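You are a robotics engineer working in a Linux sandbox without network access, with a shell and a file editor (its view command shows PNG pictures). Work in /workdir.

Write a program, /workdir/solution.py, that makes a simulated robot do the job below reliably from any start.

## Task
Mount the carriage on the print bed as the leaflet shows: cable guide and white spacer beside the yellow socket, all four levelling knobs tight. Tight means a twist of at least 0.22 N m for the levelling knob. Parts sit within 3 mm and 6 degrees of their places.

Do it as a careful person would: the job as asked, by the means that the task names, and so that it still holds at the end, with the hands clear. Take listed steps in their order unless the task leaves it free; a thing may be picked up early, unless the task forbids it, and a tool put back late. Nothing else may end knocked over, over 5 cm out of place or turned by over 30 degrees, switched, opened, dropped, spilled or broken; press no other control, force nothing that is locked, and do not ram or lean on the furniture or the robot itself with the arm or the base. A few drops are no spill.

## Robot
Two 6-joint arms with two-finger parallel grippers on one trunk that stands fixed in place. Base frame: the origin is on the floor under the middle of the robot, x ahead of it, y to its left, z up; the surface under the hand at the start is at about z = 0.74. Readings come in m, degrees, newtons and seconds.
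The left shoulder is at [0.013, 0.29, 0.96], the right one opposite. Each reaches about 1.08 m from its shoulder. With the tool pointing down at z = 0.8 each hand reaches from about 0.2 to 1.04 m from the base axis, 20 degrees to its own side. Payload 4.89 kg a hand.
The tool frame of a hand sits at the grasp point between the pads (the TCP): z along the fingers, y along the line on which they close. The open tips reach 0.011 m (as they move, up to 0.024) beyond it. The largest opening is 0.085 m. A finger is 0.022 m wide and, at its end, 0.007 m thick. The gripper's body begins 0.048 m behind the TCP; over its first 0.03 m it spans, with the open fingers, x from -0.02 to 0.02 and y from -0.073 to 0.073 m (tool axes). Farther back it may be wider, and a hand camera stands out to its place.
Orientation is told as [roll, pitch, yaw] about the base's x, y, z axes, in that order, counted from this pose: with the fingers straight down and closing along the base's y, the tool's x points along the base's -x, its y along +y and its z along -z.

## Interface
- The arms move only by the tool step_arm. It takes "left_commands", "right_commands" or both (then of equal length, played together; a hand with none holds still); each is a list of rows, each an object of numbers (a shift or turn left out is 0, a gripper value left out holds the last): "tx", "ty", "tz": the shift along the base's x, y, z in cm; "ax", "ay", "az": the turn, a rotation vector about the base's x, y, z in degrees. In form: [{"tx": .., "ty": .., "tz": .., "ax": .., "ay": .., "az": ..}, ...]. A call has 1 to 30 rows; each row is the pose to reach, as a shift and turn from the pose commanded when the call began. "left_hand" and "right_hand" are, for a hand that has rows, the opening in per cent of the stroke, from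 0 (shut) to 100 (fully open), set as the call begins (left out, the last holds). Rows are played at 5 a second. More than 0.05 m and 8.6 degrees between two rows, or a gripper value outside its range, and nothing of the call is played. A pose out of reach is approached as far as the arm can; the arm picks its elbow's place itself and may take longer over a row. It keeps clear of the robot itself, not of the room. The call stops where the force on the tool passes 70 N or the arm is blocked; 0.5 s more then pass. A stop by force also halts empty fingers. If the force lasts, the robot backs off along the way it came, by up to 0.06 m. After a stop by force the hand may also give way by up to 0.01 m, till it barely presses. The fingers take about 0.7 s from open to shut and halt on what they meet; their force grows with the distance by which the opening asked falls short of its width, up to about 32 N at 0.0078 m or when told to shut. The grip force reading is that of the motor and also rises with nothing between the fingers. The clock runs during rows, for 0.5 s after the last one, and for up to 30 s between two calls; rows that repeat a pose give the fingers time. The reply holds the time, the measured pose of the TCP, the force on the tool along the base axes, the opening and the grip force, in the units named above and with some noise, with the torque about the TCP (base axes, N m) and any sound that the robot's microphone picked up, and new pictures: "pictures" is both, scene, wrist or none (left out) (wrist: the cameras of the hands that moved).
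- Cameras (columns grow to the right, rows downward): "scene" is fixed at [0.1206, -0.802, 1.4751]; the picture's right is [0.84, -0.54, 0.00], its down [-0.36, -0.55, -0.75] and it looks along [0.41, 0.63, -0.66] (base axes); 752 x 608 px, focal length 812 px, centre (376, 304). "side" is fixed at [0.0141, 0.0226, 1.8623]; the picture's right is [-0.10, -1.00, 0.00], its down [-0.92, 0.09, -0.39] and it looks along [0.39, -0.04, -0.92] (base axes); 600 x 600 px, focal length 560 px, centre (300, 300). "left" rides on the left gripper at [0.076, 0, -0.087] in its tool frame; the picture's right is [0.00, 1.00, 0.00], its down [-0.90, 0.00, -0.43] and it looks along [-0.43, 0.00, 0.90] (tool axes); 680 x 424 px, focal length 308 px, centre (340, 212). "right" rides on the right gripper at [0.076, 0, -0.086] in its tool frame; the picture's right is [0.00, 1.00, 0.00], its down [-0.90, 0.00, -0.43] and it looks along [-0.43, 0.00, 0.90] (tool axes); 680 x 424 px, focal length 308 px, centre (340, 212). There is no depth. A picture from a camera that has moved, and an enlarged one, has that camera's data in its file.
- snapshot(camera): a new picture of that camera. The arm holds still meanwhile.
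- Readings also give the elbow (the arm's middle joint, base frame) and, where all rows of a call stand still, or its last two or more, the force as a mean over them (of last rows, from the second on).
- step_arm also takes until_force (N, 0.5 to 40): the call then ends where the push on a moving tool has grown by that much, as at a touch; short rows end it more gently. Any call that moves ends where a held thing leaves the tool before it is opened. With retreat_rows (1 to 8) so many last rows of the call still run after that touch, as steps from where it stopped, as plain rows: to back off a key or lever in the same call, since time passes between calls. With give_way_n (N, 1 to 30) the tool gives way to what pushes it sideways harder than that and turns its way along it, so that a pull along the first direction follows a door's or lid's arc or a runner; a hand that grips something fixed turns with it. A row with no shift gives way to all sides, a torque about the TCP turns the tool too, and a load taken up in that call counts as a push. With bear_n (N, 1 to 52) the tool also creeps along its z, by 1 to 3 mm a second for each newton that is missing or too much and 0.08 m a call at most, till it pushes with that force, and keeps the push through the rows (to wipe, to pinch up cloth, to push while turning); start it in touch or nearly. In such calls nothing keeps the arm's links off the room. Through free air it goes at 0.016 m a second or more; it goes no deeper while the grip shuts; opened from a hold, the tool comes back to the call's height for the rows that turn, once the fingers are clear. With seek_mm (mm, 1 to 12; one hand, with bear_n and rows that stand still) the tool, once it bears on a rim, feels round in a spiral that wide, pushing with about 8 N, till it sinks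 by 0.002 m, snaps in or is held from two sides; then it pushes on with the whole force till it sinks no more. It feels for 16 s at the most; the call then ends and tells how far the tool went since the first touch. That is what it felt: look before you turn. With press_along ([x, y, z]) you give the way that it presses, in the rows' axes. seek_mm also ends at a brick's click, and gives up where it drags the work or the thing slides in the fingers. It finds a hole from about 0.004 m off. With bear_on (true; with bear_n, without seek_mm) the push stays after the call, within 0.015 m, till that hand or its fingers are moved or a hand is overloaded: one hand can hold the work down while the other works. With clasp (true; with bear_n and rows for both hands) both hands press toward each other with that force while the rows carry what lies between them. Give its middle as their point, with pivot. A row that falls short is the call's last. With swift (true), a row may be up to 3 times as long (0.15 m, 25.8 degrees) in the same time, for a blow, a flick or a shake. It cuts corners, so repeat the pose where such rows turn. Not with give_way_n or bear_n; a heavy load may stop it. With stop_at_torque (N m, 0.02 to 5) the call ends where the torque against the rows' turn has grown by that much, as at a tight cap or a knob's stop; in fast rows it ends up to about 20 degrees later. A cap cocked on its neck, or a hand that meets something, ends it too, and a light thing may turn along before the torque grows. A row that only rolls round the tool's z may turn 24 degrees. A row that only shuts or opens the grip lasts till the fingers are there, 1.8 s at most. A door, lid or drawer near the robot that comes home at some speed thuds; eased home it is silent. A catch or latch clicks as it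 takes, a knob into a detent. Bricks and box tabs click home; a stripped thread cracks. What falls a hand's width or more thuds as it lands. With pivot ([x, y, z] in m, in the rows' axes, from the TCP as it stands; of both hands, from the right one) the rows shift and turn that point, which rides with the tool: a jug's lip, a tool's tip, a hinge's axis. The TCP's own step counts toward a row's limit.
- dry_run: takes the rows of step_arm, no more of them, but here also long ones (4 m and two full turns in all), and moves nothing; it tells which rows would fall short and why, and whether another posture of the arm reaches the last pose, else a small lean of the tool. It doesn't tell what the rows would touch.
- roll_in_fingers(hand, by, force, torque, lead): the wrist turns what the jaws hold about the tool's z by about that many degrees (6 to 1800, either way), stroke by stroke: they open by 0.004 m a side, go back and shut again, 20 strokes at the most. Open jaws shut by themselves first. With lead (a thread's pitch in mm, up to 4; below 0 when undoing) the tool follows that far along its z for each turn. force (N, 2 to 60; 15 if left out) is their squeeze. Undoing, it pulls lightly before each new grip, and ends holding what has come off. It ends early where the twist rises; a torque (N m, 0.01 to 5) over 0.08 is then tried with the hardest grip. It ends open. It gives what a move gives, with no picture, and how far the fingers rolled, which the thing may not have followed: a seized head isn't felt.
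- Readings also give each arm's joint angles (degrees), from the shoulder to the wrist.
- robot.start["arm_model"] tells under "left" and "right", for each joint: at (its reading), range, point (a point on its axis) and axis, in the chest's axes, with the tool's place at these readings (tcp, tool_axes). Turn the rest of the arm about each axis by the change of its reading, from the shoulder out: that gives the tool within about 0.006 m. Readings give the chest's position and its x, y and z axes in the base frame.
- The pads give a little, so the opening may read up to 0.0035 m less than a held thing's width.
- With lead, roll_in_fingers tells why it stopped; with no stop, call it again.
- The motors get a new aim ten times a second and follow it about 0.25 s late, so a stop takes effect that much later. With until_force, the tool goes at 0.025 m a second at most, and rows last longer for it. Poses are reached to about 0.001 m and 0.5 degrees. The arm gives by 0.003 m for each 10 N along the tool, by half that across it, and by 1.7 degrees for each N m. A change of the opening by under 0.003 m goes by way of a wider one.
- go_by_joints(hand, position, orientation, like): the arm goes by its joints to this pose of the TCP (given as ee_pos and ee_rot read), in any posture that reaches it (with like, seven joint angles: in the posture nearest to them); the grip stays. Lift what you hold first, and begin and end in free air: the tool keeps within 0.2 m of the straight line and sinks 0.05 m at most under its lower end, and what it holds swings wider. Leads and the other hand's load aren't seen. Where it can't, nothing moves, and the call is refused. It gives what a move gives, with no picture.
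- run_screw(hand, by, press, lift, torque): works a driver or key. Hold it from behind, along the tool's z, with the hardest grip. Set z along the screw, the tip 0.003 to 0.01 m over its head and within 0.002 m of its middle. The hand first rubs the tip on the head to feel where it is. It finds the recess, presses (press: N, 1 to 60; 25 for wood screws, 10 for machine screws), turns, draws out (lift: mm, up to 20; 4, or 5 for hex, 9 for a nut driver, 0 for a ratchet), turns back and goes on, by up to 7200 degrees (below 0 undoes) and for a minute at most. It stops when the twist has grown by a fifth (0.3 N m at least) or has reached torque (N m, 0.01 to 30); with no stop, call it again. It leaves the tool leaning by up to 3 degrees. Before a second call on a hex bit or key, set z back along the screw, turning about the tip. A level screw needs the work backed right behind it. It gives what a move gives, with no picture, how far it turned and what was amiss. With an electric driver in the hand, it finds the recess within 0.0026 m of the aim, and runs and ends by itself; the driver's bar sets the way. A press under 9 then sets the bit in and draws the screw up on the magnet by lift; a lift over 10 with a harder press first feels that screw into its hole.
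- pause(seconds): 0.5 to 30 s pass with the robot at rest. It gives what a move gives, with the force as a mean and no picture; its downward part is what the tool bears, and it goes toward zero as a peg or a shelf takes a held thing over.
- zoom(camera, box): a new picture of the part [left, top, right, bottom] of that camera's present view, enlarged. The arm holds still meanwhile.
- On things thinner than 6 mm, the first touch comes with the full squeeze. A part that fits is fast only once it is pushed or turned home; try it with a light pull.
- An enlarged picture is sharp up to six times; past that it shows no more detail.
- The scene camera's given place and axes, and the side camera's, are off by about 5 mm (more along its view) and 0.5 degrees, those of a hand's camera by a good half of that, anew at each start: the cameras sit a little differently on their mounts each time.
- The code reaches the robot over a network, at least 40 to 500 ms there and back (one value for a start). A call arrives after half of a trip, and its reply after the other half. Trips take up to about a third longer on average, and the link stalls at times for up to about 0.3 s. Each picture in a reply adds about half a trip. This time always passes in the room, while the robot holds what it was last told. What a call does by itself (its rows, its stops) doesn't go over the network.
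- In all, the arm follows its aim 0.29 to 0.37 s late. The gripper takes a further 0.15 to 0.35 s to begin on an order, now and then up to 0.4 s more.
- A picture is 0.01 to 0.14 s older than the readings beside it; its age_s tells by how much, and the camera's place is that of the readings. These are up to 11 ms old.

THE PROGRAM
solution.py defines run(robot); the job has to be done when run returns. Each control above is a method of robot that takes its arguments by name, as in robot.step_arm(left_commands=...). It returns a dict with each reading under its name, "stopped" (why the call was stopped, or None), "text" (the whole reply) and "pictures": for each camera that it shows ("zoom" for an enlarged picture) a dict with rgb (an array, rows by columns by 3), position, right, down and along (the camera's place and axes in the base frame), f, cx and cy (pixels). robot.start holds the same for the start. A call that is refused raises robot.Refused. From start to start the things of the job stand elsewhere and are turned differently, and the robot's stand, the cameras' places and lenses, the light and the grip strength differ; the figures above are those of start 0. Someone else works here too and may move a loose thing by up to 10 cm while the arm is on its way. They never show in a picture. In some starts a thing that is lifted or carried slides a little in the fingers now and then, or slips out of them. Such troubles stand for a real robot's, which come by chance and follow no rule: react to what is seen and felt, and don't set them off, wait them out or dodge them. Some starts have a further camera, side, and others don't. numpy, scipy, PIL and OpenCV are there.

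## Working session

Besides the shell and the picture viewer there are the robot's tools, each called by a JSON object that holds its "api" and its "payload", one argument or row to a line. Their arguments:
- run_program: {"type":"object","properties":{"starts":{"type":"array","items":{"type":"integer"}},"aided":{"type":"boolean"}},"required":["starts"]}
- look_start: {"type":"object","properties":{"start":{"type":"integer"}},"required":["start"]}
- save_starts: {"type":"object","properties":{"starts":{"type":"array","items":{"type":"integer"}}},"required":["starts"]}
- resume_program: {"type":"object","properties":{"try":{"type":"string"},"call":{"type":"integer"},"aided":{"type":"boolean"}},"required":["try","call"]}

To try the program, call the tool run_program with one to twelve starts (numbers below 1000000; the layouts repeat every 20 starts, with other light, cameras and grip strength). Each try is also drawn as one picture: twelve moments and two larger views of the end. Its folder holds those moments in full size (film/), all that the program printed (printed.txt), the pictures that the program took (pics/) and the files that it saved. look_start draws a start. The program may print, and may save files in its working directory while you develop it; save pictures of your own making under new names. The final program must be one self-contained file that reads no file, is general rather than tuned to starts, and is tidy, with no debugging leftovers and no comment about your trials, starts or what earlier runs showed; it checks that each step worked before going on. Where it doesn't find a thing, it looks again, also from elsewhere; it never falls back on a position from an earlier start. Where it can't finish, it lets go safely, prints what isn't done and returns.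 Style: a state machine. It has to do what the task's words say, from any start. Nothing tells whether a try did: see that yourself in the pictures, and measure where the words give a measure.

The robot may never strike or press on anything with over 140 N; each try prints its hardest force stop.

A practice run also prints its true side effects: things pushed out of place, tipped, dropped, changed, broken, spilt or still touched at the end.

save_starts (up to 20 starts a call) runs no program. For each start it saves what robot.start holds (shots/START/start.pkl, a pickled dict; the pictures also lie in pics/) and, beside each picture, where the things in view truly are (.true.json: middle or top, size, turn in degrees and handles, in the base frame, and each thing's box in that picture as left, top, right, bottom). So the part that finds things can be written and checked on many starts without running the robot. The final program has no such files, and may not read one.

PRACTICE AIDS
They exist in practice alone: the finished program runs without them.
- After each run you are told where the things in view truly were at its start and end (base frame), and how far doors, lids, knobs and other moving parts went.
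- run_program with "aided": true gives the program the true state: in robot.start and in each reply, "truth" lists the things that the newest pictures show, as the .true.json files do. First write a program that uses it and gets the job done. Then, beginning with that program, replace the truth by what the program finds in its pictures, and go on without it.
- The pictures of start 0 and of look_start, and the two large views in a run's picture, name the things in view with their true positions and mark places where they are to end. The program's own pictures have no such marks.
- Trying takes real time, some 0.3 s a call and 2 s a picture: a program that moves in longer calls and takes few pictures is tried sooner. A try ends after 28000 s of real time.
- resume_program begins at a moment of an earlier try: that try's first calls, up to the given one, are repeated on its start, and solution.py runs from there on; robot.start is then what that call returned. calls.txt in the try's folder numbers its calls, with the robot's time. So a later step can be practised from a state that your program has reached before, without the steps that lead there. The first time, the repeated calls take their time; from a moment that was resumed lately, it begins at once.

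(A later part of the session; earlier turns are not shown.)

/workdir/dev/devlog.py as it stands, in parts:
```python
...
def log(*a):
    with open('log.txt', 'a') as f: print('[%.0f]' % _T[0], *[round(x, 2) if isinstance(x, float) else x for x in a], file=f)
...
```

{"api": "run_program", "payload": {
  "starts": [21,24,28,33,36,37,38,25,31,20],
  "aided": true
}}

```text
start 21: the program ran to its end; ended at 1054 s after 516 calls; force stops 0; side effects: none; picture: runs/022_start21/film.png
truly, at the start (base frame, m): heated print bed middle [0.412, 0.05, 0.761], turned 14.0 degrees; cable guide middle [0.351, -0.446, 0.747], turned -77.0 degrees; short spacer middle [0.451, -0.35, 0.751], turned -56.0 degrees; tall spacer middle [0.572, -0.149, 0.747], turned -88.0 degrees; tall spacer middle [0.481, -0.246, 0.753], turned 2.0 degrees; tall spacer middle [0.375, -0.374, 0.749], turned 115.0 degrees; bed carriage middle [0.428, 0.378, 0.755], turned -99.0 degrees; levelling knob middle [0.351, -0.162, 0.751], turned -90.0 degrees; levelling knob middle [0.353, -0.262, 0.751], turned -148.0 degrees; levelling knob middle [0.443, -0.146, 0.751], turned 151.0 degrees; levelling knob middle [0.426, -0.232, 0.751], turned -90.0 degrees; print bed leaflet middle [0.72, 0.041, 0.873], turned -87.0 degrees; print bed fittings tray middle [0.421, -0.237, 0.746], turned -90.0 degrees; print bed parts tray middle [0.428, 0.378, 0.746], turned -99.0 degrees
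truly, at the end (base frame, m): heated print bed middle [0.408, 0.044, 0.761], turned 12.0 degrees; cable guide middle [0.31, 0.117, 0.754], turned 13.0 degrees; short spacer middle [0.314, 0.105, 0.757], turned 150.0 degrees; tall spacer middle [0.504, -0.017, 0.756], turned -84.0 degrees; tall spacer middle [0.469, 0.139, 0.756], turned 0.0 degrees; tall spacer middle [0.347, -0.051, 0.756], turned 112.0 degrees; bed carriage middle [0.409, 0.044, 0.776], turned -168.0 degrees; levelling knob middle [0.313, 0.106, 0.776], turned -175.0 degrees; levelling knob middle [0.347, -0.051, 0.776], turned 149.0 degrees; levelling knob middle [0.503, -0.017, 0.776], turned 87.0 degrees; levelling knob middle [0.47, 0.139, 0.776], turned -134.0 degrees; print bed parts tray middle [0.428, 0.378, 0.746], turned -99.0 degrees
The carriage is mounted and all four knobs are tight.

start 24: the program ran to its end; ended at 1062 s after 531 calls; force stops 0; side effects: none; picture: runs/022_start24/film.png
truly, at the start (base frame, m): heated print bed middle [0.411, -0.06, 0.761], turned -89.0 degrees; cable guide middle [0.441, -0.526, 0.747], turned -84.0 degrees; short spacer middle [0.328, -0.532, 0.747], turned 75.0 degrees; tall spacer middle [0.508, -0.225, 0.749], turned -135.0 degrees; tall spacer middle [0.507, -0.357, 0.749], turned 107.0 degrees; tall spacer middle [0.235, -0.402, 0.749], turned -142.0 degrees; bed carriage middle [0.342, 0.25, 0.755], turned -94.0 degrees; levelling knob middle [0.306, -0.247, 0.751], turned -117.0 degrees; levelling knob middle [0.275, -0.314, 0.751], turned 90.0 degrees; levelling knob middle [0.378, -0.235, 0.751], turned 21.0 degrees; levelling knob middle [0.362, -0.349, 0.751], turned 76.0 degrees; print bed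 leaflet middle [0.66, 0.055, 0.873], turned -88.0 degrees; print bed fittings tray middle [0.371, -0.337, 0.746], turned -90.0 degrees
truly, at the end (base frame, m): heated print bed middle [0.408, -0.062, 0.761], turned -89.0 degrees; cable guide middle [0.498, 0.02, 0.754], turned -89.0 degrees; short spacer middle [0.486, 0.019, 0.757], turned 70.0 degrees; tall spacer middle [0.489, -0.141, 0.756], turned -134.0 degrees; tall spacer middle [0.326, 0.017, 0.756], turned 110.0 degrees; tall spacer middle [0.329, -0.143, 0.756], turned -143.0 degrees; bed carriage middle [0.408, -0.062, 0.776], turned -89.0 degrees; levelling knob middle [0.33, -0.144, 0.776], turned 173.0 degrees; levelling knob middle [0.326, 0.016, 0.776], turned 40.0 degrees; levelling knob middle [0.486, 0.019, 0.776], turned -118.0 degrees; levelling knob middle [0.489, -0.14, 0.776], turned -30.0 degrees; print bed fittings tray middle [0.371, -0.337, 0.746], turned -90.0 degrees
The carriage is mounted and all four knobs are tight.

start 28: the program ran to its end; ended at 994 s after 530 calls; force stops 0; side effects: none; picture: runs/022_start28/film.png
truly, at the start (base frame, m): heated print bed middle [0.389, 0.133, 0.761], turned -88.0 degrees; cable guide middle [0.521, -0.216, 0.751], turned 29.0 degrees; short spacer middle [0.56, -0.295, 0.747], turned -44.0 degrees; tall spacer middle [0.507, -0.077, 0.753], turned -143.0 degrees; tall spacer middle [0.622, -0.095, 0.749], turned 7.0 degrees; tall spacer middle [0.323, -0.217, 0.753], turned 154.0 degrees; bed carriage middle [0.394, 0.453, 0.755], turned -86.0 degrees; levelling knob middle [0.331, -0.054, 0.751], turned 50.0 degrees; levelling knob middle [0.351, -0.132, 0.751], turned -90.0 degrees; levelling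 knob middle [0.415, -0.109, 0.751], turned 93.0 degrees; levelling knob middle [0.433, -0.17, 0.751], turned -1.0 degrees; print bed leaflet middle [0.719, 0.227, 0.873], turned -85.0 degrees; print bed parts tray middle [0.394, 0.453, 0.746], turned -86.0 degrees; print bed fittings tray middle [0.421, -0.137, 0.746], turned -90.0 degrees
truly, at the end (base frame, m): heated print bed middle [0.388, 0.13, 0.761], turned -89.0 degrees; cable guide middle [0.479, 0.211, 0.754], turned -90.0 degrees; short spacer middle [0.467, 0.211, 0.757], turned -43.0 degrees; tall spacer middle [0.468, 0.051, 0.756], turned -144.0 degrees; tall spacer middle [0.309, 0.05, 0.756], turned 10.0 degrees; tall spacer middle [0.308, 0.21, 0.756], turned 158.0 degrees; bed carriage middle [0.388, 0.13, 0.776], turned -89.0 degrees; levelling knob middle [0.467, 0.211, 0.776], turned -3.0 degrees; levelling knob middle [0.309, 0.049, 0.776], turned -164.0 degrees; levelling knob middle [0.469, 0.051, 0.776], turned -6.0 degrees; levelling knob middle [0.307, 0.209, 0.776], turned -67.0 degrees; print bed parts tray middle [0.394, 0.453, 0.746], turned -86.0 degrees
The carriage is mounted and all four knobs are tight.

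start 33: the program ran to its end; ended at 1050 s after 548 calls; force stops 0; side effects: none; picture: runs/022_start33/film.png
truly, at the start (base frame, m): heated print bed middle [0.348, 0.019, 0.761], turned -87.0 degrees; cable guide middle [0.506, -0.419, 0.747], turned -105.0 degrees; short spacer middle [0.37, -0.336, 0.751], turned -179.0 degrees; tall spacer middle [0.523, -0.208, 0.749], turned 172.0 degrees; tall spacer middle [0.458, -0.259, 0.753], turned 82.0 degrees; tall spacer middle [0.218, -0.285, 0.749], turned 81.0 degrees; bed carriage middle [0.362, 0.34, 0.755], turned -106.0 degrees; levelling knob middle [0.309, -0.143, 0.751], turned 171.0 degrees; levelling knob middle [0.3, -0.253, 0.751], turned -52.0 degrees; levelling knob middle [0.376, -0.162, 0.751], turned -90.0 degrees; levelling knob middle [0.376, -0.232, 0.751], turned -90.0 degrees; print bed leaflet middle [0.681, 0.007, 0.873], turned -100.0 degrees; print bed fittings tray middle [0.371, -0.237, 0.746], turned -90.0 degrees
truly, at the end (base frame, m): heated print bed middle [0.341, 0.015, 0.761], turned -88.0 degrees; cable guide middle [0.43, 0.099, 0.754], turned -88.0 degrees; short spacer middle [0.417, 0.099, 0.757], turned -69.0 degrees; tall spacer middle [0.424, -0.061, 0.756], turned 174.0 degrees; tall spacer middle [0.264, -0.068, 0.756], turned 83.0 degrees; tall spacer middle [0.259, 0.092, 0.756], turned 84.0 degrees; bed carriage middle [0.341, 0.015, 0.776], turned -88.0 degrees; levelling knob middle [0.265, -0.068, 0.776], turned 84.0 degrees; levelling knob middle [0.258, 0.092, 0.776], turned -113.0 degrees; levelling knob middle [0.418, 0.098, 0.776], turned -139.0 degrees; levelling knob middle [0.425, -0.061, 0.776], turned 169.0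 degrees; print bed parts tray middle [0.362, 0.34, 0.746], turned -106.0 degrees
Trouble in CARRY: the part slipped out of the fingers
The carriage is mounted and all four knobs are tight.

start 36: the program ran to its end; ended at 1066 s after 523 calls; force stops 0; side effects: none; picture: runs/022_start36/film.png
truly, at the start (base frame, m): heated print bed middle [0.648, 0.092, 0.761], turned -88.0 degrees; cable guide middle [0.592, -0.395, 0.747], turned -72.0 degrees; short spacer middle [0.628, -0.326, 0.747], turned -170.0 degrees; tall spacer middle [0.633, -0.062, 0.753], turned -168.0 degrees; tall spacer middle [0.663, -0.163, 0.753], turned 123.0 degrees; tall spacer middle [0.504, -0.323, 0.749], turned -22.0 degrees; bed carriage middle [0.589, 0.368, 0.755], turned -85.0 degrees; levelling knob middle [0.532, -0.106, 0.751], turned 104.0 degrees; levelling knob middle [0.52, -0.177, 0.751], turned -85.0 degrees; levelling knob middle [0.589, -0.101, 0.751], turned -85.0 degrees; levelling knob middle [0.594, -0.171, 0.751], turned -85.0 degrees; print bed fittings tray middle [0.59, -0.176, 0.746], turned -85.0 degrees; print bed parts tray middle [0.589, 0.368, 0.746], turned -85.0 degrees; print bed leaflet middle [0.912, 0.119, 0.873], turned -98.0 degrees
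truly, at the end (base frame, m): heated print bed middle [0.646, 0.09, 0.761], turned -88.0 degrees; cable guide middle [0.735, 0.173, 0.754], turned -88.0 degrees; short spacer middle [0.724, 0.173, 0.757], turned -164.0 degrees; tall spacer middle [0.729, 0.012, 0.756], turned -165.0 degrees; tall spacer middle [0.563, 0.168, 0.756], turned 121.0 degrees; tall spacer middle [0.569, 0.008, 0.756], turned -21.0 degrees; bed carriage middle [0.646, 0.091, 0.776], turned -88.0 degrees; levelling knob middle [0.569, 0.008, 0.776], turned 26.0 degrees; levelling knob middle [0.564, 0.168, 0.776], turned -148.0 degrees; levelling knob middle [0.724, 0.173, 0.776], turned -132.0 degrees; levelling knob middle [0.729, 0.013, 0.776], turned 173.0 degrees
The carriage is mounted and all four knobs are tight.

start 37: the program ran to its end; ended at 1035 s after 515 calls; force stops 0; side effects: none; picture: runs/022_start37/film.png
truly, at the start (base frame, m): heated print bed middle [0.439, 0.058, 0.761], turned 17.0 degrees; cable guide middle [0.506, -0.297, 0.751], turned -133.0 degrees; short spacer middle [0.403, -0.332, 0.751], turned 56.0 degrees; tall spacer middle [0.529, -0.134, 0.753], turned 166.0 degrees; tall spacer middle [0.508, -0.221, 0.753], turned -90.0 degrees; tall spacer middle [0.285, -0.36, 0.749], turned 165.0 degrees; bed carriage middle [0.416, 0.343, 0.755], turned -94.0 degrees; levelling knob middle [0.321, -0.165, 0.751], turned -165.0 degrees; levelling knob middle [0.353, -0.235, 0.751], turned -90.0 degrees; levelling knob middle [0.441, -0.138, 0.751], turned 128.0 degrees; levelling knob middle [0.413, -0.248, 0.751], turned -54.0 degrees; print bed leaflet middle [0.715, 0.113, 0.873], turned -96.0 degrees; print bed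 parts tray middle [0.416, 0.343, 0.746], turned -94.0 degrees; print bed fittings tray middle [0.423, -0.24, 0.746], turned -90.0 degrees
truly, at the end (base frame, m): heated print bed middle [0.439, 0.058, 0.761], turned 16.0 degrees; cable guide middle [0.337, 0.123, 0.754], turned 16.0 degrees; short spacer middle [0.34, 0.112, 0.757], turned 163.0 degrees; tall spacer middle [0.493, 0.157, 0.756], turned 165.0 degrees; tall spacer middle [0.384, -0.041, 0.756], turned -88.0 degrees; tall spacer middle [0.539, 0.004, 0.756], turned 177.0 degrees; bed carriage middle [0.44, 0.058, 0.776], turned -164.0 degrees; levelling knob middle [0.538, 0.004, 0.776], turned 118.0 degrees; levelling knob middle [0.385, -0.042, 0.776], turned -156.0 degrees; levelling knob middle [0.34, 0.112, 0.776], turned -34.0 degrees; levelling knob middle [0.493, 0.157, 0.776], turned -91.0 degrees; print bed parts tray middle [0.416, 0.343, 0.746], turned -94.0 degrees
The carriage is mounted and all four knobs are tight.

start 38: the program ran to its end; ended at 1208 s after 530 calls; force stops 0; side effects: none; picture: runs/022_start38/film.png
truly, at the start (base frame, m): heated print bed middle [0.369, 0.004, 0.761], turned -106.0 degrees; cable guide middle [0.476, -0.39, 0.751], turned -166.0 degrees; short spacer middle [0.397, -0.412, 0.751], turned -170.0 degrees; tall spacer middle [0.455, -0.189, 0.753], turned 36.0 degrees; tall spacer middle [0.474, -0.323, 0.753], turned 102.0 degrees; tall spacer middle [0.348, -0.392, 0.753], turned -86.0 degrees; bed carriage middle [0.355, 0.308, 0.755], turned -77.0 degrees; levelling knob middle [0.3, -0.242, 0.751], turned -84.0 degrees; levelling knob middle [0.307, -0.311, 0.751], turned -84.0 degrees; levelling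 knob middle [0.358, -0.211, 0.751], turned 165.0 degrees; levelling knob middle [0.381, -0.304, 0.751], turned -84.0 degrees; print bed leaflet middle [0.638, -0.066, 0.873], turned -87.0 degrees; print bed fittings tray middle [0.377, -0.309, 0.746], turned -84.0 degrees
truly, at the end (base frame, m): heated print bed middle [0.366, 0.0, 0.761], turned -106.0 degrees; cable guide middle [0.477, 0.051, 0.754], turned -106.0 degrees; short spacer middle [0.465, 0.054, 0.757], turned -113.0 degrees; tall spacer middle [0.42, -0.1, 0.756], turned 33.0 degrees; tall spacer middle [0.312, 0.099, 0.756], turned 115.0 degrees; tall spacer middle [0.266, -0.054, 0.756], turned -85.0 degrees; bed carriage middle [0.366, 0.0, 0.776], turned -107.0 degrees; levelling knob middle [0.267, -0.055, 0.776], turned -179.0 degrees; levelling knob middle [0.312, 0.099, 0.776], turned -141.0 degrees; levelling knob middle [0.465, 0.054, 0.776], turned 55.0 degrees; levelling knob middle [0.42, -0.1, 0.776], turned 153.0 degrees
The carriage is mounted and all four knobs are tight.

start 25: the program ran to its end; ended at 1148 s after 536 calls; force stops 0; side effects: none; picture: runs/022_start25/film.png
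truly, at the start (base frame, m): heated print bed middle [0.634, 0.014, 0.761], turned -80.0 degrees; cable guide middle [0.684, -0.382, 0.751], turned -90.0 degrees; short spacer middle [0.639, -0.354, 0.751], turned 9.0 degrees; tall spacer middle [0.688, -0.146, 0.749], turned -136.0 degrees; tall spacer middle [0.698, -0.292, 0.753], turned -90.0 degrees; tall spacer middle [0.569, -0.404, 0.753], turned 65.0 degrees; bed carriage middle [0.63, 0.313, 0.755], turned -93.0 degrees; levelling knob middle [0.544, -0.212, 0.751], turned -110.0 degrees; levelling knob middle [0.512, -0.3, 0.751], turned 180.0 degrees; levelling knob middle [0.619, -0.237, 0.751], turned -90.0 degrees; levelling knob middle [0.618, -0.307, 0.751], turned -90.0 degrees; print bed fittings tray middle [0.613, -0.311, 0.746], turned -90.0 degrees; print bed parts tray middle [0.63, 0.313, 0.746], turned -93.0 degrees; print bed leaflet middle [0.891, 0.004, 0.873], turned -89.0 degrees
truly, at the end (base frame, m): heated print bed middle [0.632, 0.011, 0.761], turned -81.0 degrees; cable guide middle [0.709, 0.104, 0.754], turned -81.0 degrees; short spacer middle [0.698, 0.102, 0.757], turned 19.0 degrees; tall spacer middle [0.723, -0.055, 0.756], turned -142.0 degrees; tall spacer middle [0.54, 0.077, 0.756], turned -95.0 degrees; tall spacer middle [0.565, -0.081, 0.756], turned 61.0 degrees; bed carriage middle [0.631, 0.011, 0.776], turned -81.0 degrees; levelling knob middle [0.565, -0.081, 0.776], turned 170.0 degrees; levelling knob middle [0.54, 0.077, 0.776], turned 125.0 degrees; levelling knob middle [0.698, 0.103, 0.776], turned -131.0 degrees; levelling knob middle [0.723, -0.055, 0.776], turned 180.0 degrees
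Trouble in GRASP: the levelling knob is not where it was
The carriage is mounted and all four knobs are tight.

start 31: the program ran to its end; ended at 1050 s after 543 calls; force stops 0; side effects: none; picture: runs/022_start31/film.png
truly, at the start (base frame, m): heated print bed middle [0.654, 0.067, 0.761], turned -95.0 degrees; cable guide middle [0.743, -0.307, 0.751], turned -90.0 degrees; short spacer middle [0.714, -0.372, 0.747], turned 35.0 degrees; tall spacer middle [0.753, -0.094, 0.749], turned -61.0 degrees; tall spacer middle [0.81, -0.274, 0.749], turned 64.0 degrees; tall spacer middle [0.608, -0.351, 0.753], turned -16.0 degrees; bed carriage middle [0.633, 0.341, 0.755], turned -90.0 degrees; levelling knob middle [0.603, -0.137, 0.751], turned -130.0 degrees; levelling knob middle [0.601, -0.232, 0.751], turned -90.0 degrees; levelling knob middle [0.704, -0.182, 0.751], turned -161.0 degrees; levelling knob middle [0.689, -0.256, 0.751], turned 159.0 degrees; print bed fittings tray middle [0.671, -0.237, 0.746], turned -90.0 degrees; print bed parts tray middle [0.633, 0.341, 0.746], turned -90.0 degrees
truly, at the end (base frame, m): heated print bed middle [0.652, 0.063, 0.761], turned -96.0 degrees; cable guide middle [0.75, 0.133, 0.754], turned -96.0 degrees; short spacer middle [0.739, 0.134, 0.757], turned -48.0 degrees; tall spacer middle [0.724, -0.024, 0.756], turned -70.0 degrees; tall spacer middle [0.579, 0.15, 0.756], turned 61.0 degrees; tall spacer middle [0.565, -0.009, 0.756], turned -26.0 degrees; bed carriage middle [0.651, 0.064, 0.776], turned -96.0 degrees; levelling knob middle [0.739, 0.135, 0.776], turned 96.0 degrees; levelling knob middle [0.58, 0.15, 0.776], turned -154.0 degrees; levelling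 knob middle [0.564, -0.009, 0.776], turned 116.0 degrees; levelling knob middle [0.724, -0.024, 0.776], turned 52.0 degrees
The carriage is mounted and all four knobs are tight.

start 20: the program ran to its end; ended at 1020 s after 519 calls; force stops 0; side effects: none; picture: runs/022_start20/film.png
truly, at the start (base frame, m): heated print bed middle [0.417, 0.076, 0.761], turned -89.0 degrees; cable guide middle [0.487, -0.343, 0.751], turned -97.0 degrees; short spacer middle [0.436, -0.369, 0.751], turned -72.0 degrees; tall spacer middle [0.535, -0.167, 0.753], turned -80.0 degrees; tall spacer middle [0.483, -0.278, 0.753], turned -42.0 degrees; tall spacer middle [0.364, -0.367, 0.753], turned 87.0 degrees; bed carriage middle [0.439, 0.365, 0.755], turned -93.0 degrees; levelling knob middle [0.389, -0.159, 0.751], turned -21.0 degrees; levelling knob middle [0.341, -0.219, 0.751], turned -60.0 degrees; levelling knob middle [0.465, -0.188, 0.751], turned 70.0 degrees; levelling knob middle [0.429, -0.261, 0.751], turned -97.0 degrees; print bed leaflet middle [0.69, -0.039, 0.873], turned -94.0 degrees; print bed fittings tray middle [0.424, -0.265, 0.746], turned -97.0 degrees; print bed parts tray middle [0.439, 0.365, 0.746], turned -93.0 degrees
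truly, at the end (base frame, m): heated print bed middle [0.414, 0.073, 0.761], turned -90.0 degrees; cable guide middle [0.505, 0.154, 0.754], turned -90.0 degrees; short spacer middle [0.493, 0.153, 0.757], turned -150.0 degrees; tall spacer middle [0.493, -0.006, 0.756], turned -81.0 degrees; tall spacer middle [0.333, 0.153, 0.756], turned -41.0 degrees; tall spacer middle [0.333, -0.007, 0.756], turned 88.0 degrees; bed carriage middle [0.414, 0.074, 0.776], turned -90.0 degrees; levelling knob middle [0.494, 0.153, 0.776], turned -138.0 degrees; levelling knob middle [0.334, -0.007, 0.776], turned -146.0 degrees; levelling knob middle [0.494, -0.007, 0.776], turned -28.0 degrees; levelling knob middle [0.334, 0.153, 0.776], turned -152.0 degrees; print bed parts tray middle [0.439, 0.365, 0.746], turned -93.0 degrees
The carriage is mounted and all four knobs are tight.
```

```bash
cd /workdir; cat > dev/summ.sh <<'EOF'
#!/bin/bash
for d in /workdir/runs/$1_start*; do L=$d/log.txt; echo "$(basename $d): inserts $(grep -c '] insert' $L) seeks $(grep -c '] seek' $L) push $(grep -c '] push' $L) regrip $(grep -c 'STATE REGRIP' $L) pulls $(grep -c '] pull' $L) minplace $(grep '] in place' $L | awk '{print $NF}' | sort -n | head -1) minstill $(grep '] still there' $L | awk '{print $NF}' | sort -n | head -1) stops $(grep -c -i -e 'passed' -e blocked -e thud -e crack $L) $(grep Trouble $L | tr '\n' ';')"; done
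EOF
chmod +x dev/summ.sh; dev/summ.sh 022; grep -n -B12 -A25 'Trouble' runs/022_start33/log.txt | grep -v -e dry -e trays | cut -c1-190
```

```text
022_start20: inserts 10 seeks 1 push 0 regrip 0 pulls 5 minplace 0.34 minstill 0.39 stops 0 
022_start21: inserts 10 seeks 4 push 0 regrip 0 pulls 4 minplace 0.3 minstill 0.38 stops 0 
022_start24: inserts 12 seeks 1 push 1 regrip 0 pulls 5 minplace 0.3 minstill 0.33 stops 0 
022_start25: inserts 10 seeks 1 push 0 regrip 0 pulls 4 minplace 0.05 minstill 0.04 stops 0 [593] Trouble in GRASP: the levelling knob is not where it was;
022_start28: inserts 11 seeks 2 push 1 regrip 0 pulls 4 minplace 0.33 minstill 0.32 stops 0 
022_start31: inserts 11 seeks 1 push 3 regrip 0 pulls 5 minplace 0.33 minstill 0.39 stops 0 
022_start33: inserts 10 seeks 1 push 0 regrip 0 pulls 4 minplace 0.05 minstill 0.36 stops 0 [335] Trouble in CARRY: the part slipped out of the fingers;
022_start36: inserts 10 seeks 0 push 0 regrip 0 pulls 5 minplace 0.3 minstill 0.33 stops 0 
022_start37: inserts 10 seeks 0 push 1 regrip 0 pulls 4 minplace 0.34 minstill 0.32 stops 0 
022_start38: inserts 10 seeks 1 push 1 regrip 0 pulls 5 minplace 0.31 minstill 0.39 stops 0 
215-[318]    poses carriage [0.54]
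216-[318]    seen carriage [362.09 339.47 754.24] 74 0 0.54
217-[318] STATE GRASP the carriage at (0, 0) mm on the bed
218-[318] grasp [362.09 339.47 774.78 -15.68   0.     0.  ] 28.0
219-[323] PIC 53 left [362.4 338.5 796.6 -15.6  -0.1   0.1] 27.9
220-[323] still there [-0.07  0.38  0.  ] 0.52
221-[325] settle 1 0.76
222-[329] shut 19.9 [-0.09  0.13  1.12  0.08  0.4  -0.3 ] 32.3
223-[329] STATE CARRY the carriage at (0, 0) mm on the bed
224-[329] viewpoints [0, 0, 18, 7, 14, 8]
225-[335]    >> stopped in row 12 (left hand): the held thing left the tool
226:[335] Trouble in CARRY: the part slipped out of the fingers
227-[335] STATE RECOVER the carriage at (0, 0) mm on the bed
228-[336] STATE FIND_BED the carriage at (0, 0) mm on the bed
229-[345] PIC 54 right [ 499.   -98.2 1128.    -0.1   19.9   -0.1] 85.4
230-[345] bed pattern [343.45  18.4  746.24   3.87   0.     0.  ] 0.92
231-[345] STATE FIND_LEAFLET the carriage at (0, 0) mm on the bed
232-[348] PIC 55 right [ 385.4  -14.3 1099.6   -0.1  -11.8    0.2] 85.4
233-[348] leaflet [585.76  24.31 739.24 -10.34 -63.    -0.  ] 1.0
234-[348] STATE MEASURE_BED the carriage at (0, 0) mm on the bed
235-[350] PIC 56 right [ 372.3   19.7 1001.2   -0.     8.    -0.3] 85.4
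236-[350] bed found [344.01  16.45 746.65 -86.87   0.     0.  ] 199 88
237-[350] STATE RECHECK the carriage at (0, 0) mm on the bed
238-[350] PIC 57 right [ 372.3   19.7 1001.2   -0.     8.    -0.3] 85.4
239-[350] in place the carriage at (0, 0) mm on the bed [-0.71  0.07  0.    2.87] 0.05
240-[350] STATE CHOOSE the carriage at (0, 0) mm on the bed
241-[350] STATE SURVEY the carriage at (0, 0) mm on the bed
242-[359] PIC 58 left [ 374.7  346.4 1059.4   -0.5   25.    -0.2] 84.9
243-[362] PIC 59 left [ 374.1  344.9 1059.     0.1    0.2   -0.1] 84.9
246-[362]    poses carriage [0.33]
247-[362]    leaning carriage [330.91 208.54 752.14  80.39  -1.69  -0.39] 0.33 0.61
248-[362]    leaning carriage [330.94 208.59 752.39  80.35  -1.56  -0.41] 0.33 0.6
249-[362]    leaning carriage [330.96 208.61 752.36  80.35  -1.49  -0.19] 0.33 0.6
250-[362]    seen carriage [330.78 208.23 763.14] 80 2 0.54
```

```bash
cd /workdir; grep -h '] pull' runs/022_*/log.txt | cut -c1-150 | awk 'NR%2==0'; grep -h '] insert' runs/022_*/log.txt | grep -v -E 'left -?[01]\.' | cut -c1-200
```

```text
[678] pull 2 [-0.01  0.05  0.13  0.1   0.04  0.14  0.16  0.21  0.31  0.27  0.24  0.37] 38.2 32.0 [-1.5  2.6  0.4]
[848] pull 3 [0.01 0.15 0.2  0.2  0.3  0.32 0.36] 38.5 31.5 [-2.9 -2.9  1.3]
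[565] pull 3 [0.03 0.17 0.13 0.14 0.18 0.25 0.31 0.3  0.38] 39.0 32.3 [ 1.9  2.6 -0.2]
[874] pull 3 [0.13 0.14 0.11 0.1  0.19 0.23 0.37 0.33 0.16 0.27 0.4 ] 38.7 32.5 [1.2 1.8 0.2]
[561] pull 3 [0.1  0.05 0.05 0.09 0.14 0.1  0.22 0.24 0.22 0.35 0.32 0.5 ] 38.2 28.1 [-1.7 -2.2  3.5]
[728] pull 3 [0.23 0.42] 39.0 29.6 [ 2.2  1.7 -0.2]
[1037] pull 3 [0.09 0.09 0.17 0.13 0.32 0.29 0.3 ] 38.9 27.9 [-3.7 -4.5  5.8]
[784] pull 3 [ 0.06  0.06 -0.03  0.06  0.14  0.12  0.15  0.15  0.3   0.25  0.3   0.35] 39.1 36.0 [-2.6 -1.1  2.8]
[1122] pull 3 [0.05 0.09 0.15 0.15 0.16 0.26 0.15 0.23 0.27 0.38 0.39 0.36] 38.8 35.5 [ 0.3  0.6 -0.3]
[665] pull 3 [0.07 0.04 0.05 0.1  0.14 0.17 0.1  0.2  0.26 0.3  0.31 0.36] 38.7 43.7 [-4.9 -1.8 -0.1]
[969] pull 3 [0.06 0.1  0.2  0.2  0.28 0.26 0.26 0.3  0.52 0.46] 39.9 44.1 [-1.1 -2.3  1.5]
[698] pull 3 [0.05 0.07 0.06 0.13 0.12 0.17 0.17 0.21 0.21 0.34 0.31 0.3 ] 38.6 23.8 [1.5 0.6 0.2]
[877] pull 3 [0.01 0.39] 38.8 22.0 [ 3.3 -2.6  2. ]
[581] pull 3 [0.02 0.11 0.15 0.13 0.15 0.22 0.28 0.38 0.23 0.07 0.35 0.36] 38.2 28.6 [3.  3.4 0.5]
[873] pull 3 [0.09 0.17 0.1  0.26 0.08 0.33 0.18 0.49 0.44] 38.8 31.3 [-0.3 -3.7 -0.7]
[542] pull 3 [0.05 0.11 0.1  0.14 0.2  0.19 0.29 0.29 0.35] 38.9 37.9 [ 0.6  1.4 -0.5]
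[719] pull 3 [-0.01  0.35] 38.3 34.6 [-1.2 -0.7  1.8]
[1039] pull 3 [0.1  0.09 0.06 0.21 0.32 0.22 0.34 0.42] 39.0 35.4 [ 0.6  1.1 -0.6]
[704] pull 3 [0.1  0.08 0.1  0.09 0.15 0.22 0.15 0.24 0.24 0.3  0.38 0.32] 38.8 21.5 [ 0.7 -0.6 -0.4]
[1011] pull 3 [0.07 0.17 0.2  0.31 0.12 0.27 0.27 0.38 0.42] 38.9 20.7 [0.2 0.8 0. ]
[807] pull 1 [0.05 0.08 0.09 0.12 0.03 0.16 0.25 0.24 0.17 0.22 0.23 0.36] 38.9 39.5 [-0.7  3.5 -3.8]
[1003] pull 3 [0.06 0.13 0.22 0.24 0.16 0.23 0.24 0.29 0.33 0.23 0.36] 38.8 36.4 [ 0.3 -3.1 -0.1]
[406] insert [495.35 154.93 801.33  60.42  -0.04   0.02] 46.6 0 left 8.67 of 12.9 off [ 1.2  -0.18 13.47] [-0.8  0.3  1.7]
[109] insert [307.58 133.3  775.35 104.82   0.28   0.03] 28.0 0 left 35.45 of 39.7 off [ 0.87 -0.06 35.37] [0.6 0.9 0.6]
[182] insert [317.79 102.18 779.12 -60.48  -0.76  -0.03] 22.6 0 left 31.78 of 36.7 off [ 0.81  0.21 31.78] [-0.7 -0.5  0.7]
[267] insert [353.39 -49.71 774.98  89.46  -0.03   0.11] 21.6 0 left 35.42 of 39.7 off [ 0.76 -1.08 35.42] [-0.2  0.1  0. ]
[916] insert [347.89 -50.4  801.08  -1.69  -0.6   -0.02] 46.8 0 left 8.72 of 12.9 off [-0.57 -0.02 13.53] [0.9 0.3 0.7]
[260] insert [ 338.   -142.08  777.24    1.16   30.77   -0.09] 22.6 0 left 33.86 of 39.7 off [-0.99  0.2  33.88] [ 1.2 -0.6 -1.3]
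[274] insert [ 338.11 -142.01  776.13    1.15   31.23   -0.15] 22.6 0 left 35.37 of 39.7 off [-0.31 -0.13 35.36] [0.4 0.3 0.6]
[372] insert [409.84 -60.71 795.39   1.21   0.1   -0.  ] 26.9 0 left 4.61 of 21.7 off [-0.62 -0.38  4.61] [-0.1  0.  -3.1]
[258] insert [540.45  78.55 775.63  -5.58   0.01  -0.01] 22.8 0 left 35.37 of 39.7 off [ 0.04 -0.36 35.37] [ 0.  -0.7 -0.5]
[105] insert [492.11 215.24 775.46 181.61  -0.15   0.04] 28.1 0 left 35.74 of 39.7 off [ 0.01  1.03 35.89] [ 0.3  1.4 -0.3]
[222] insert [306.21 210.73 776.26   1.46   0.18   0.03] 21.7 0 left 33.54 of 39.7 off [-0.29  0.5  33.55] [ 2.9 -2.  -1.8]
[236] insert [307.96 210.75 773.95   1.43   0.26   0.07] 21.7 0 left 5.95 of 39.7 off [ 0.63 -0.05  5.95] [-3.   1.1 -2.4]
[397] insert [466.94 214.09 798.26  46.36  -0.07  -0.03] 46.3 0 left 8.84 of 12.9 off [-0.13 -0.6  13.64] [ 0.  -0.1  1. ]
[186] insert [726.87 -21.87 776.06  84.74   0.35   0.04] 21.9 0 left 35.04 of 39.7 off [ 0.18  0.26 35.03] [-0.5 -0.2  1.5]
[231] insert [583.03 152.02 777.42  -5.11   0.2   -0.01] 21.6 0 left 11.38 of 39.7 off [ 0.12 -0.51 11.38] [-0.5 -0.5 -0.3]
[292] insert [567.55  -1.59 775.54  85.03   0.51  -0.02] 22.2 0 left 5.36 of 39.7 off [ 0.06 -0.2   5.37] [-0.6 -0.8 -0.2]
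[376] insert [652.86  65.65 795.59  -5.03  -0.12   0.07] 26.8 0 left 3.01 of 21.7 off [-0.36  0.05  3.01] [ 0.2 -0.3 -2.8]
[105] insert [447.94 103.67 781.06   2.54   1.2    0.  ] 31.2 0 left 36.44 of 39.7 off [-0.1   0.22 36.4 ] [-0.4 -0.3  0.4]
[107] insert [332.9  134.42 774.93 106.91   0.45  -0.03] 28.0 0 left 16.57 of 39.7 off [ 0.22  0.25 16.51] [-1.6 -0.4 -1.1]
[127] insert [490.27  52.62 777.57 -15.76  -0.08   0.05] 28.1 0 left 14.93 of 39.7 off [-0.79  1.36 14.88] [-0.9  0.3 -0.3]
[290] insert [312.85 102.54 774.95  -0.78  -0.17  -0.02] 22.3 0 left 34.75 of 39.7 off [ 0.94 -0.7  34.75] [0.3 0.1 1. ]
```

```bash
cd /workdir; for f in src/*.py; do grep -n '' $f | grep -v '#D$' | awk -v f=$f '{l=$0; sub(/^[0-9]+:/,"",l); if (length(l)>120) print f": "$0}'; done; python -m pyflakes --version 2>&1 | head -1; python -m ruff --version 2>&1 | head -1; python -m pylint --version 2>&1 | head -1
```

```text
src/b_vision.py: 129:GUIDE_PATTERN = Pattern(bluish, pairs_across(Prism(0, 0, 12, 22.5, 0, 0, 5), (4, 3), (7, 6), 7), tuple(range(0, 180, 10)), 2, 0.65)
src/c_hand.py: 96:        return self.body(stance, self.width) + ([self.load.at(frame_at(*stance) @ self.load.frame)] if self.load else [])
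src/c_hand.py: 109:        rows = [dict(zip(("tx", "ty", "tz", "ax", "ay", "az"), map(float, (*step[:3] / 10, *step[3:])))) for step in steps]
src/c_hand.py: 114:        text = self.robot.dry_run(**self.commands(self.steps_to(along([self.stance, *route], shift=400, turn=90))))["text"]
src/d_scene.py: 63:    return Kind(name, shape, pattern, (UPRIGHT, lying), ALL_ROUND, (Grip(16, (0, 0, 8), ALL_ROUND),), either_end_up=True)
src/d_scene.py: 173:        self.trays = [refine(view, tray, (3, 3, 0, 0, 0, 1), others=self.loose, tint=not_wood)[0] for tray in self.trays]
src/d_scene.py: 180:            fits = [refit(view, part) for part in self.loose if part.kind is kind and norm(part.middle[:2] - centre) < half]
src/d_scene.py: 188:                if agreement > kind.least_fit and all(apart(part, other) > part.shape.span for other in seen if other.kind is kind):
src/d_scene.py: 289:                price = (tilt_of(pose.frame) - room / 4 + (abs(x) + abs(y)) / 50 + abs(stance[3] - hand.pan(stance)[0]) / 50
src/d_scene.py: 291:                offers += [(price + 3 * drop, Plan(raised(stance, drop), width + GRASP_ROOM, drop)) for drop in (0, 3, 9)]
src/d_scene.py: 298:        return 0.0 if obstacles.gap(*hand.body(plan.stance, plan.opening)) > 0 and obstacles.gap(lifted_load) > 2 else None
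src/d_scene.py: 329:        offers.append((abs(stance[3] - hand.stance[3]) / 100 + 0.8 * drop + (7 - room) / 3, Plan(stance, width + room, drop)))
src/e_job.py: 110:            stance = np.array([centre[0] + x, centre[1] + mirror * y, self.scene.level + height, mirror * yaw, pitch, 0])
src/e_job.py: 204:        for view in self.views_from(BED_VIEWS + CALIBRATION_VIEWS, scene.bed.place, apply(scene.bed.frame, 1.3 * LINE_POINTS)):
python3.13: No module named pyflakes
python3.13: No module named ruff
python3.13: No module named pylint
```

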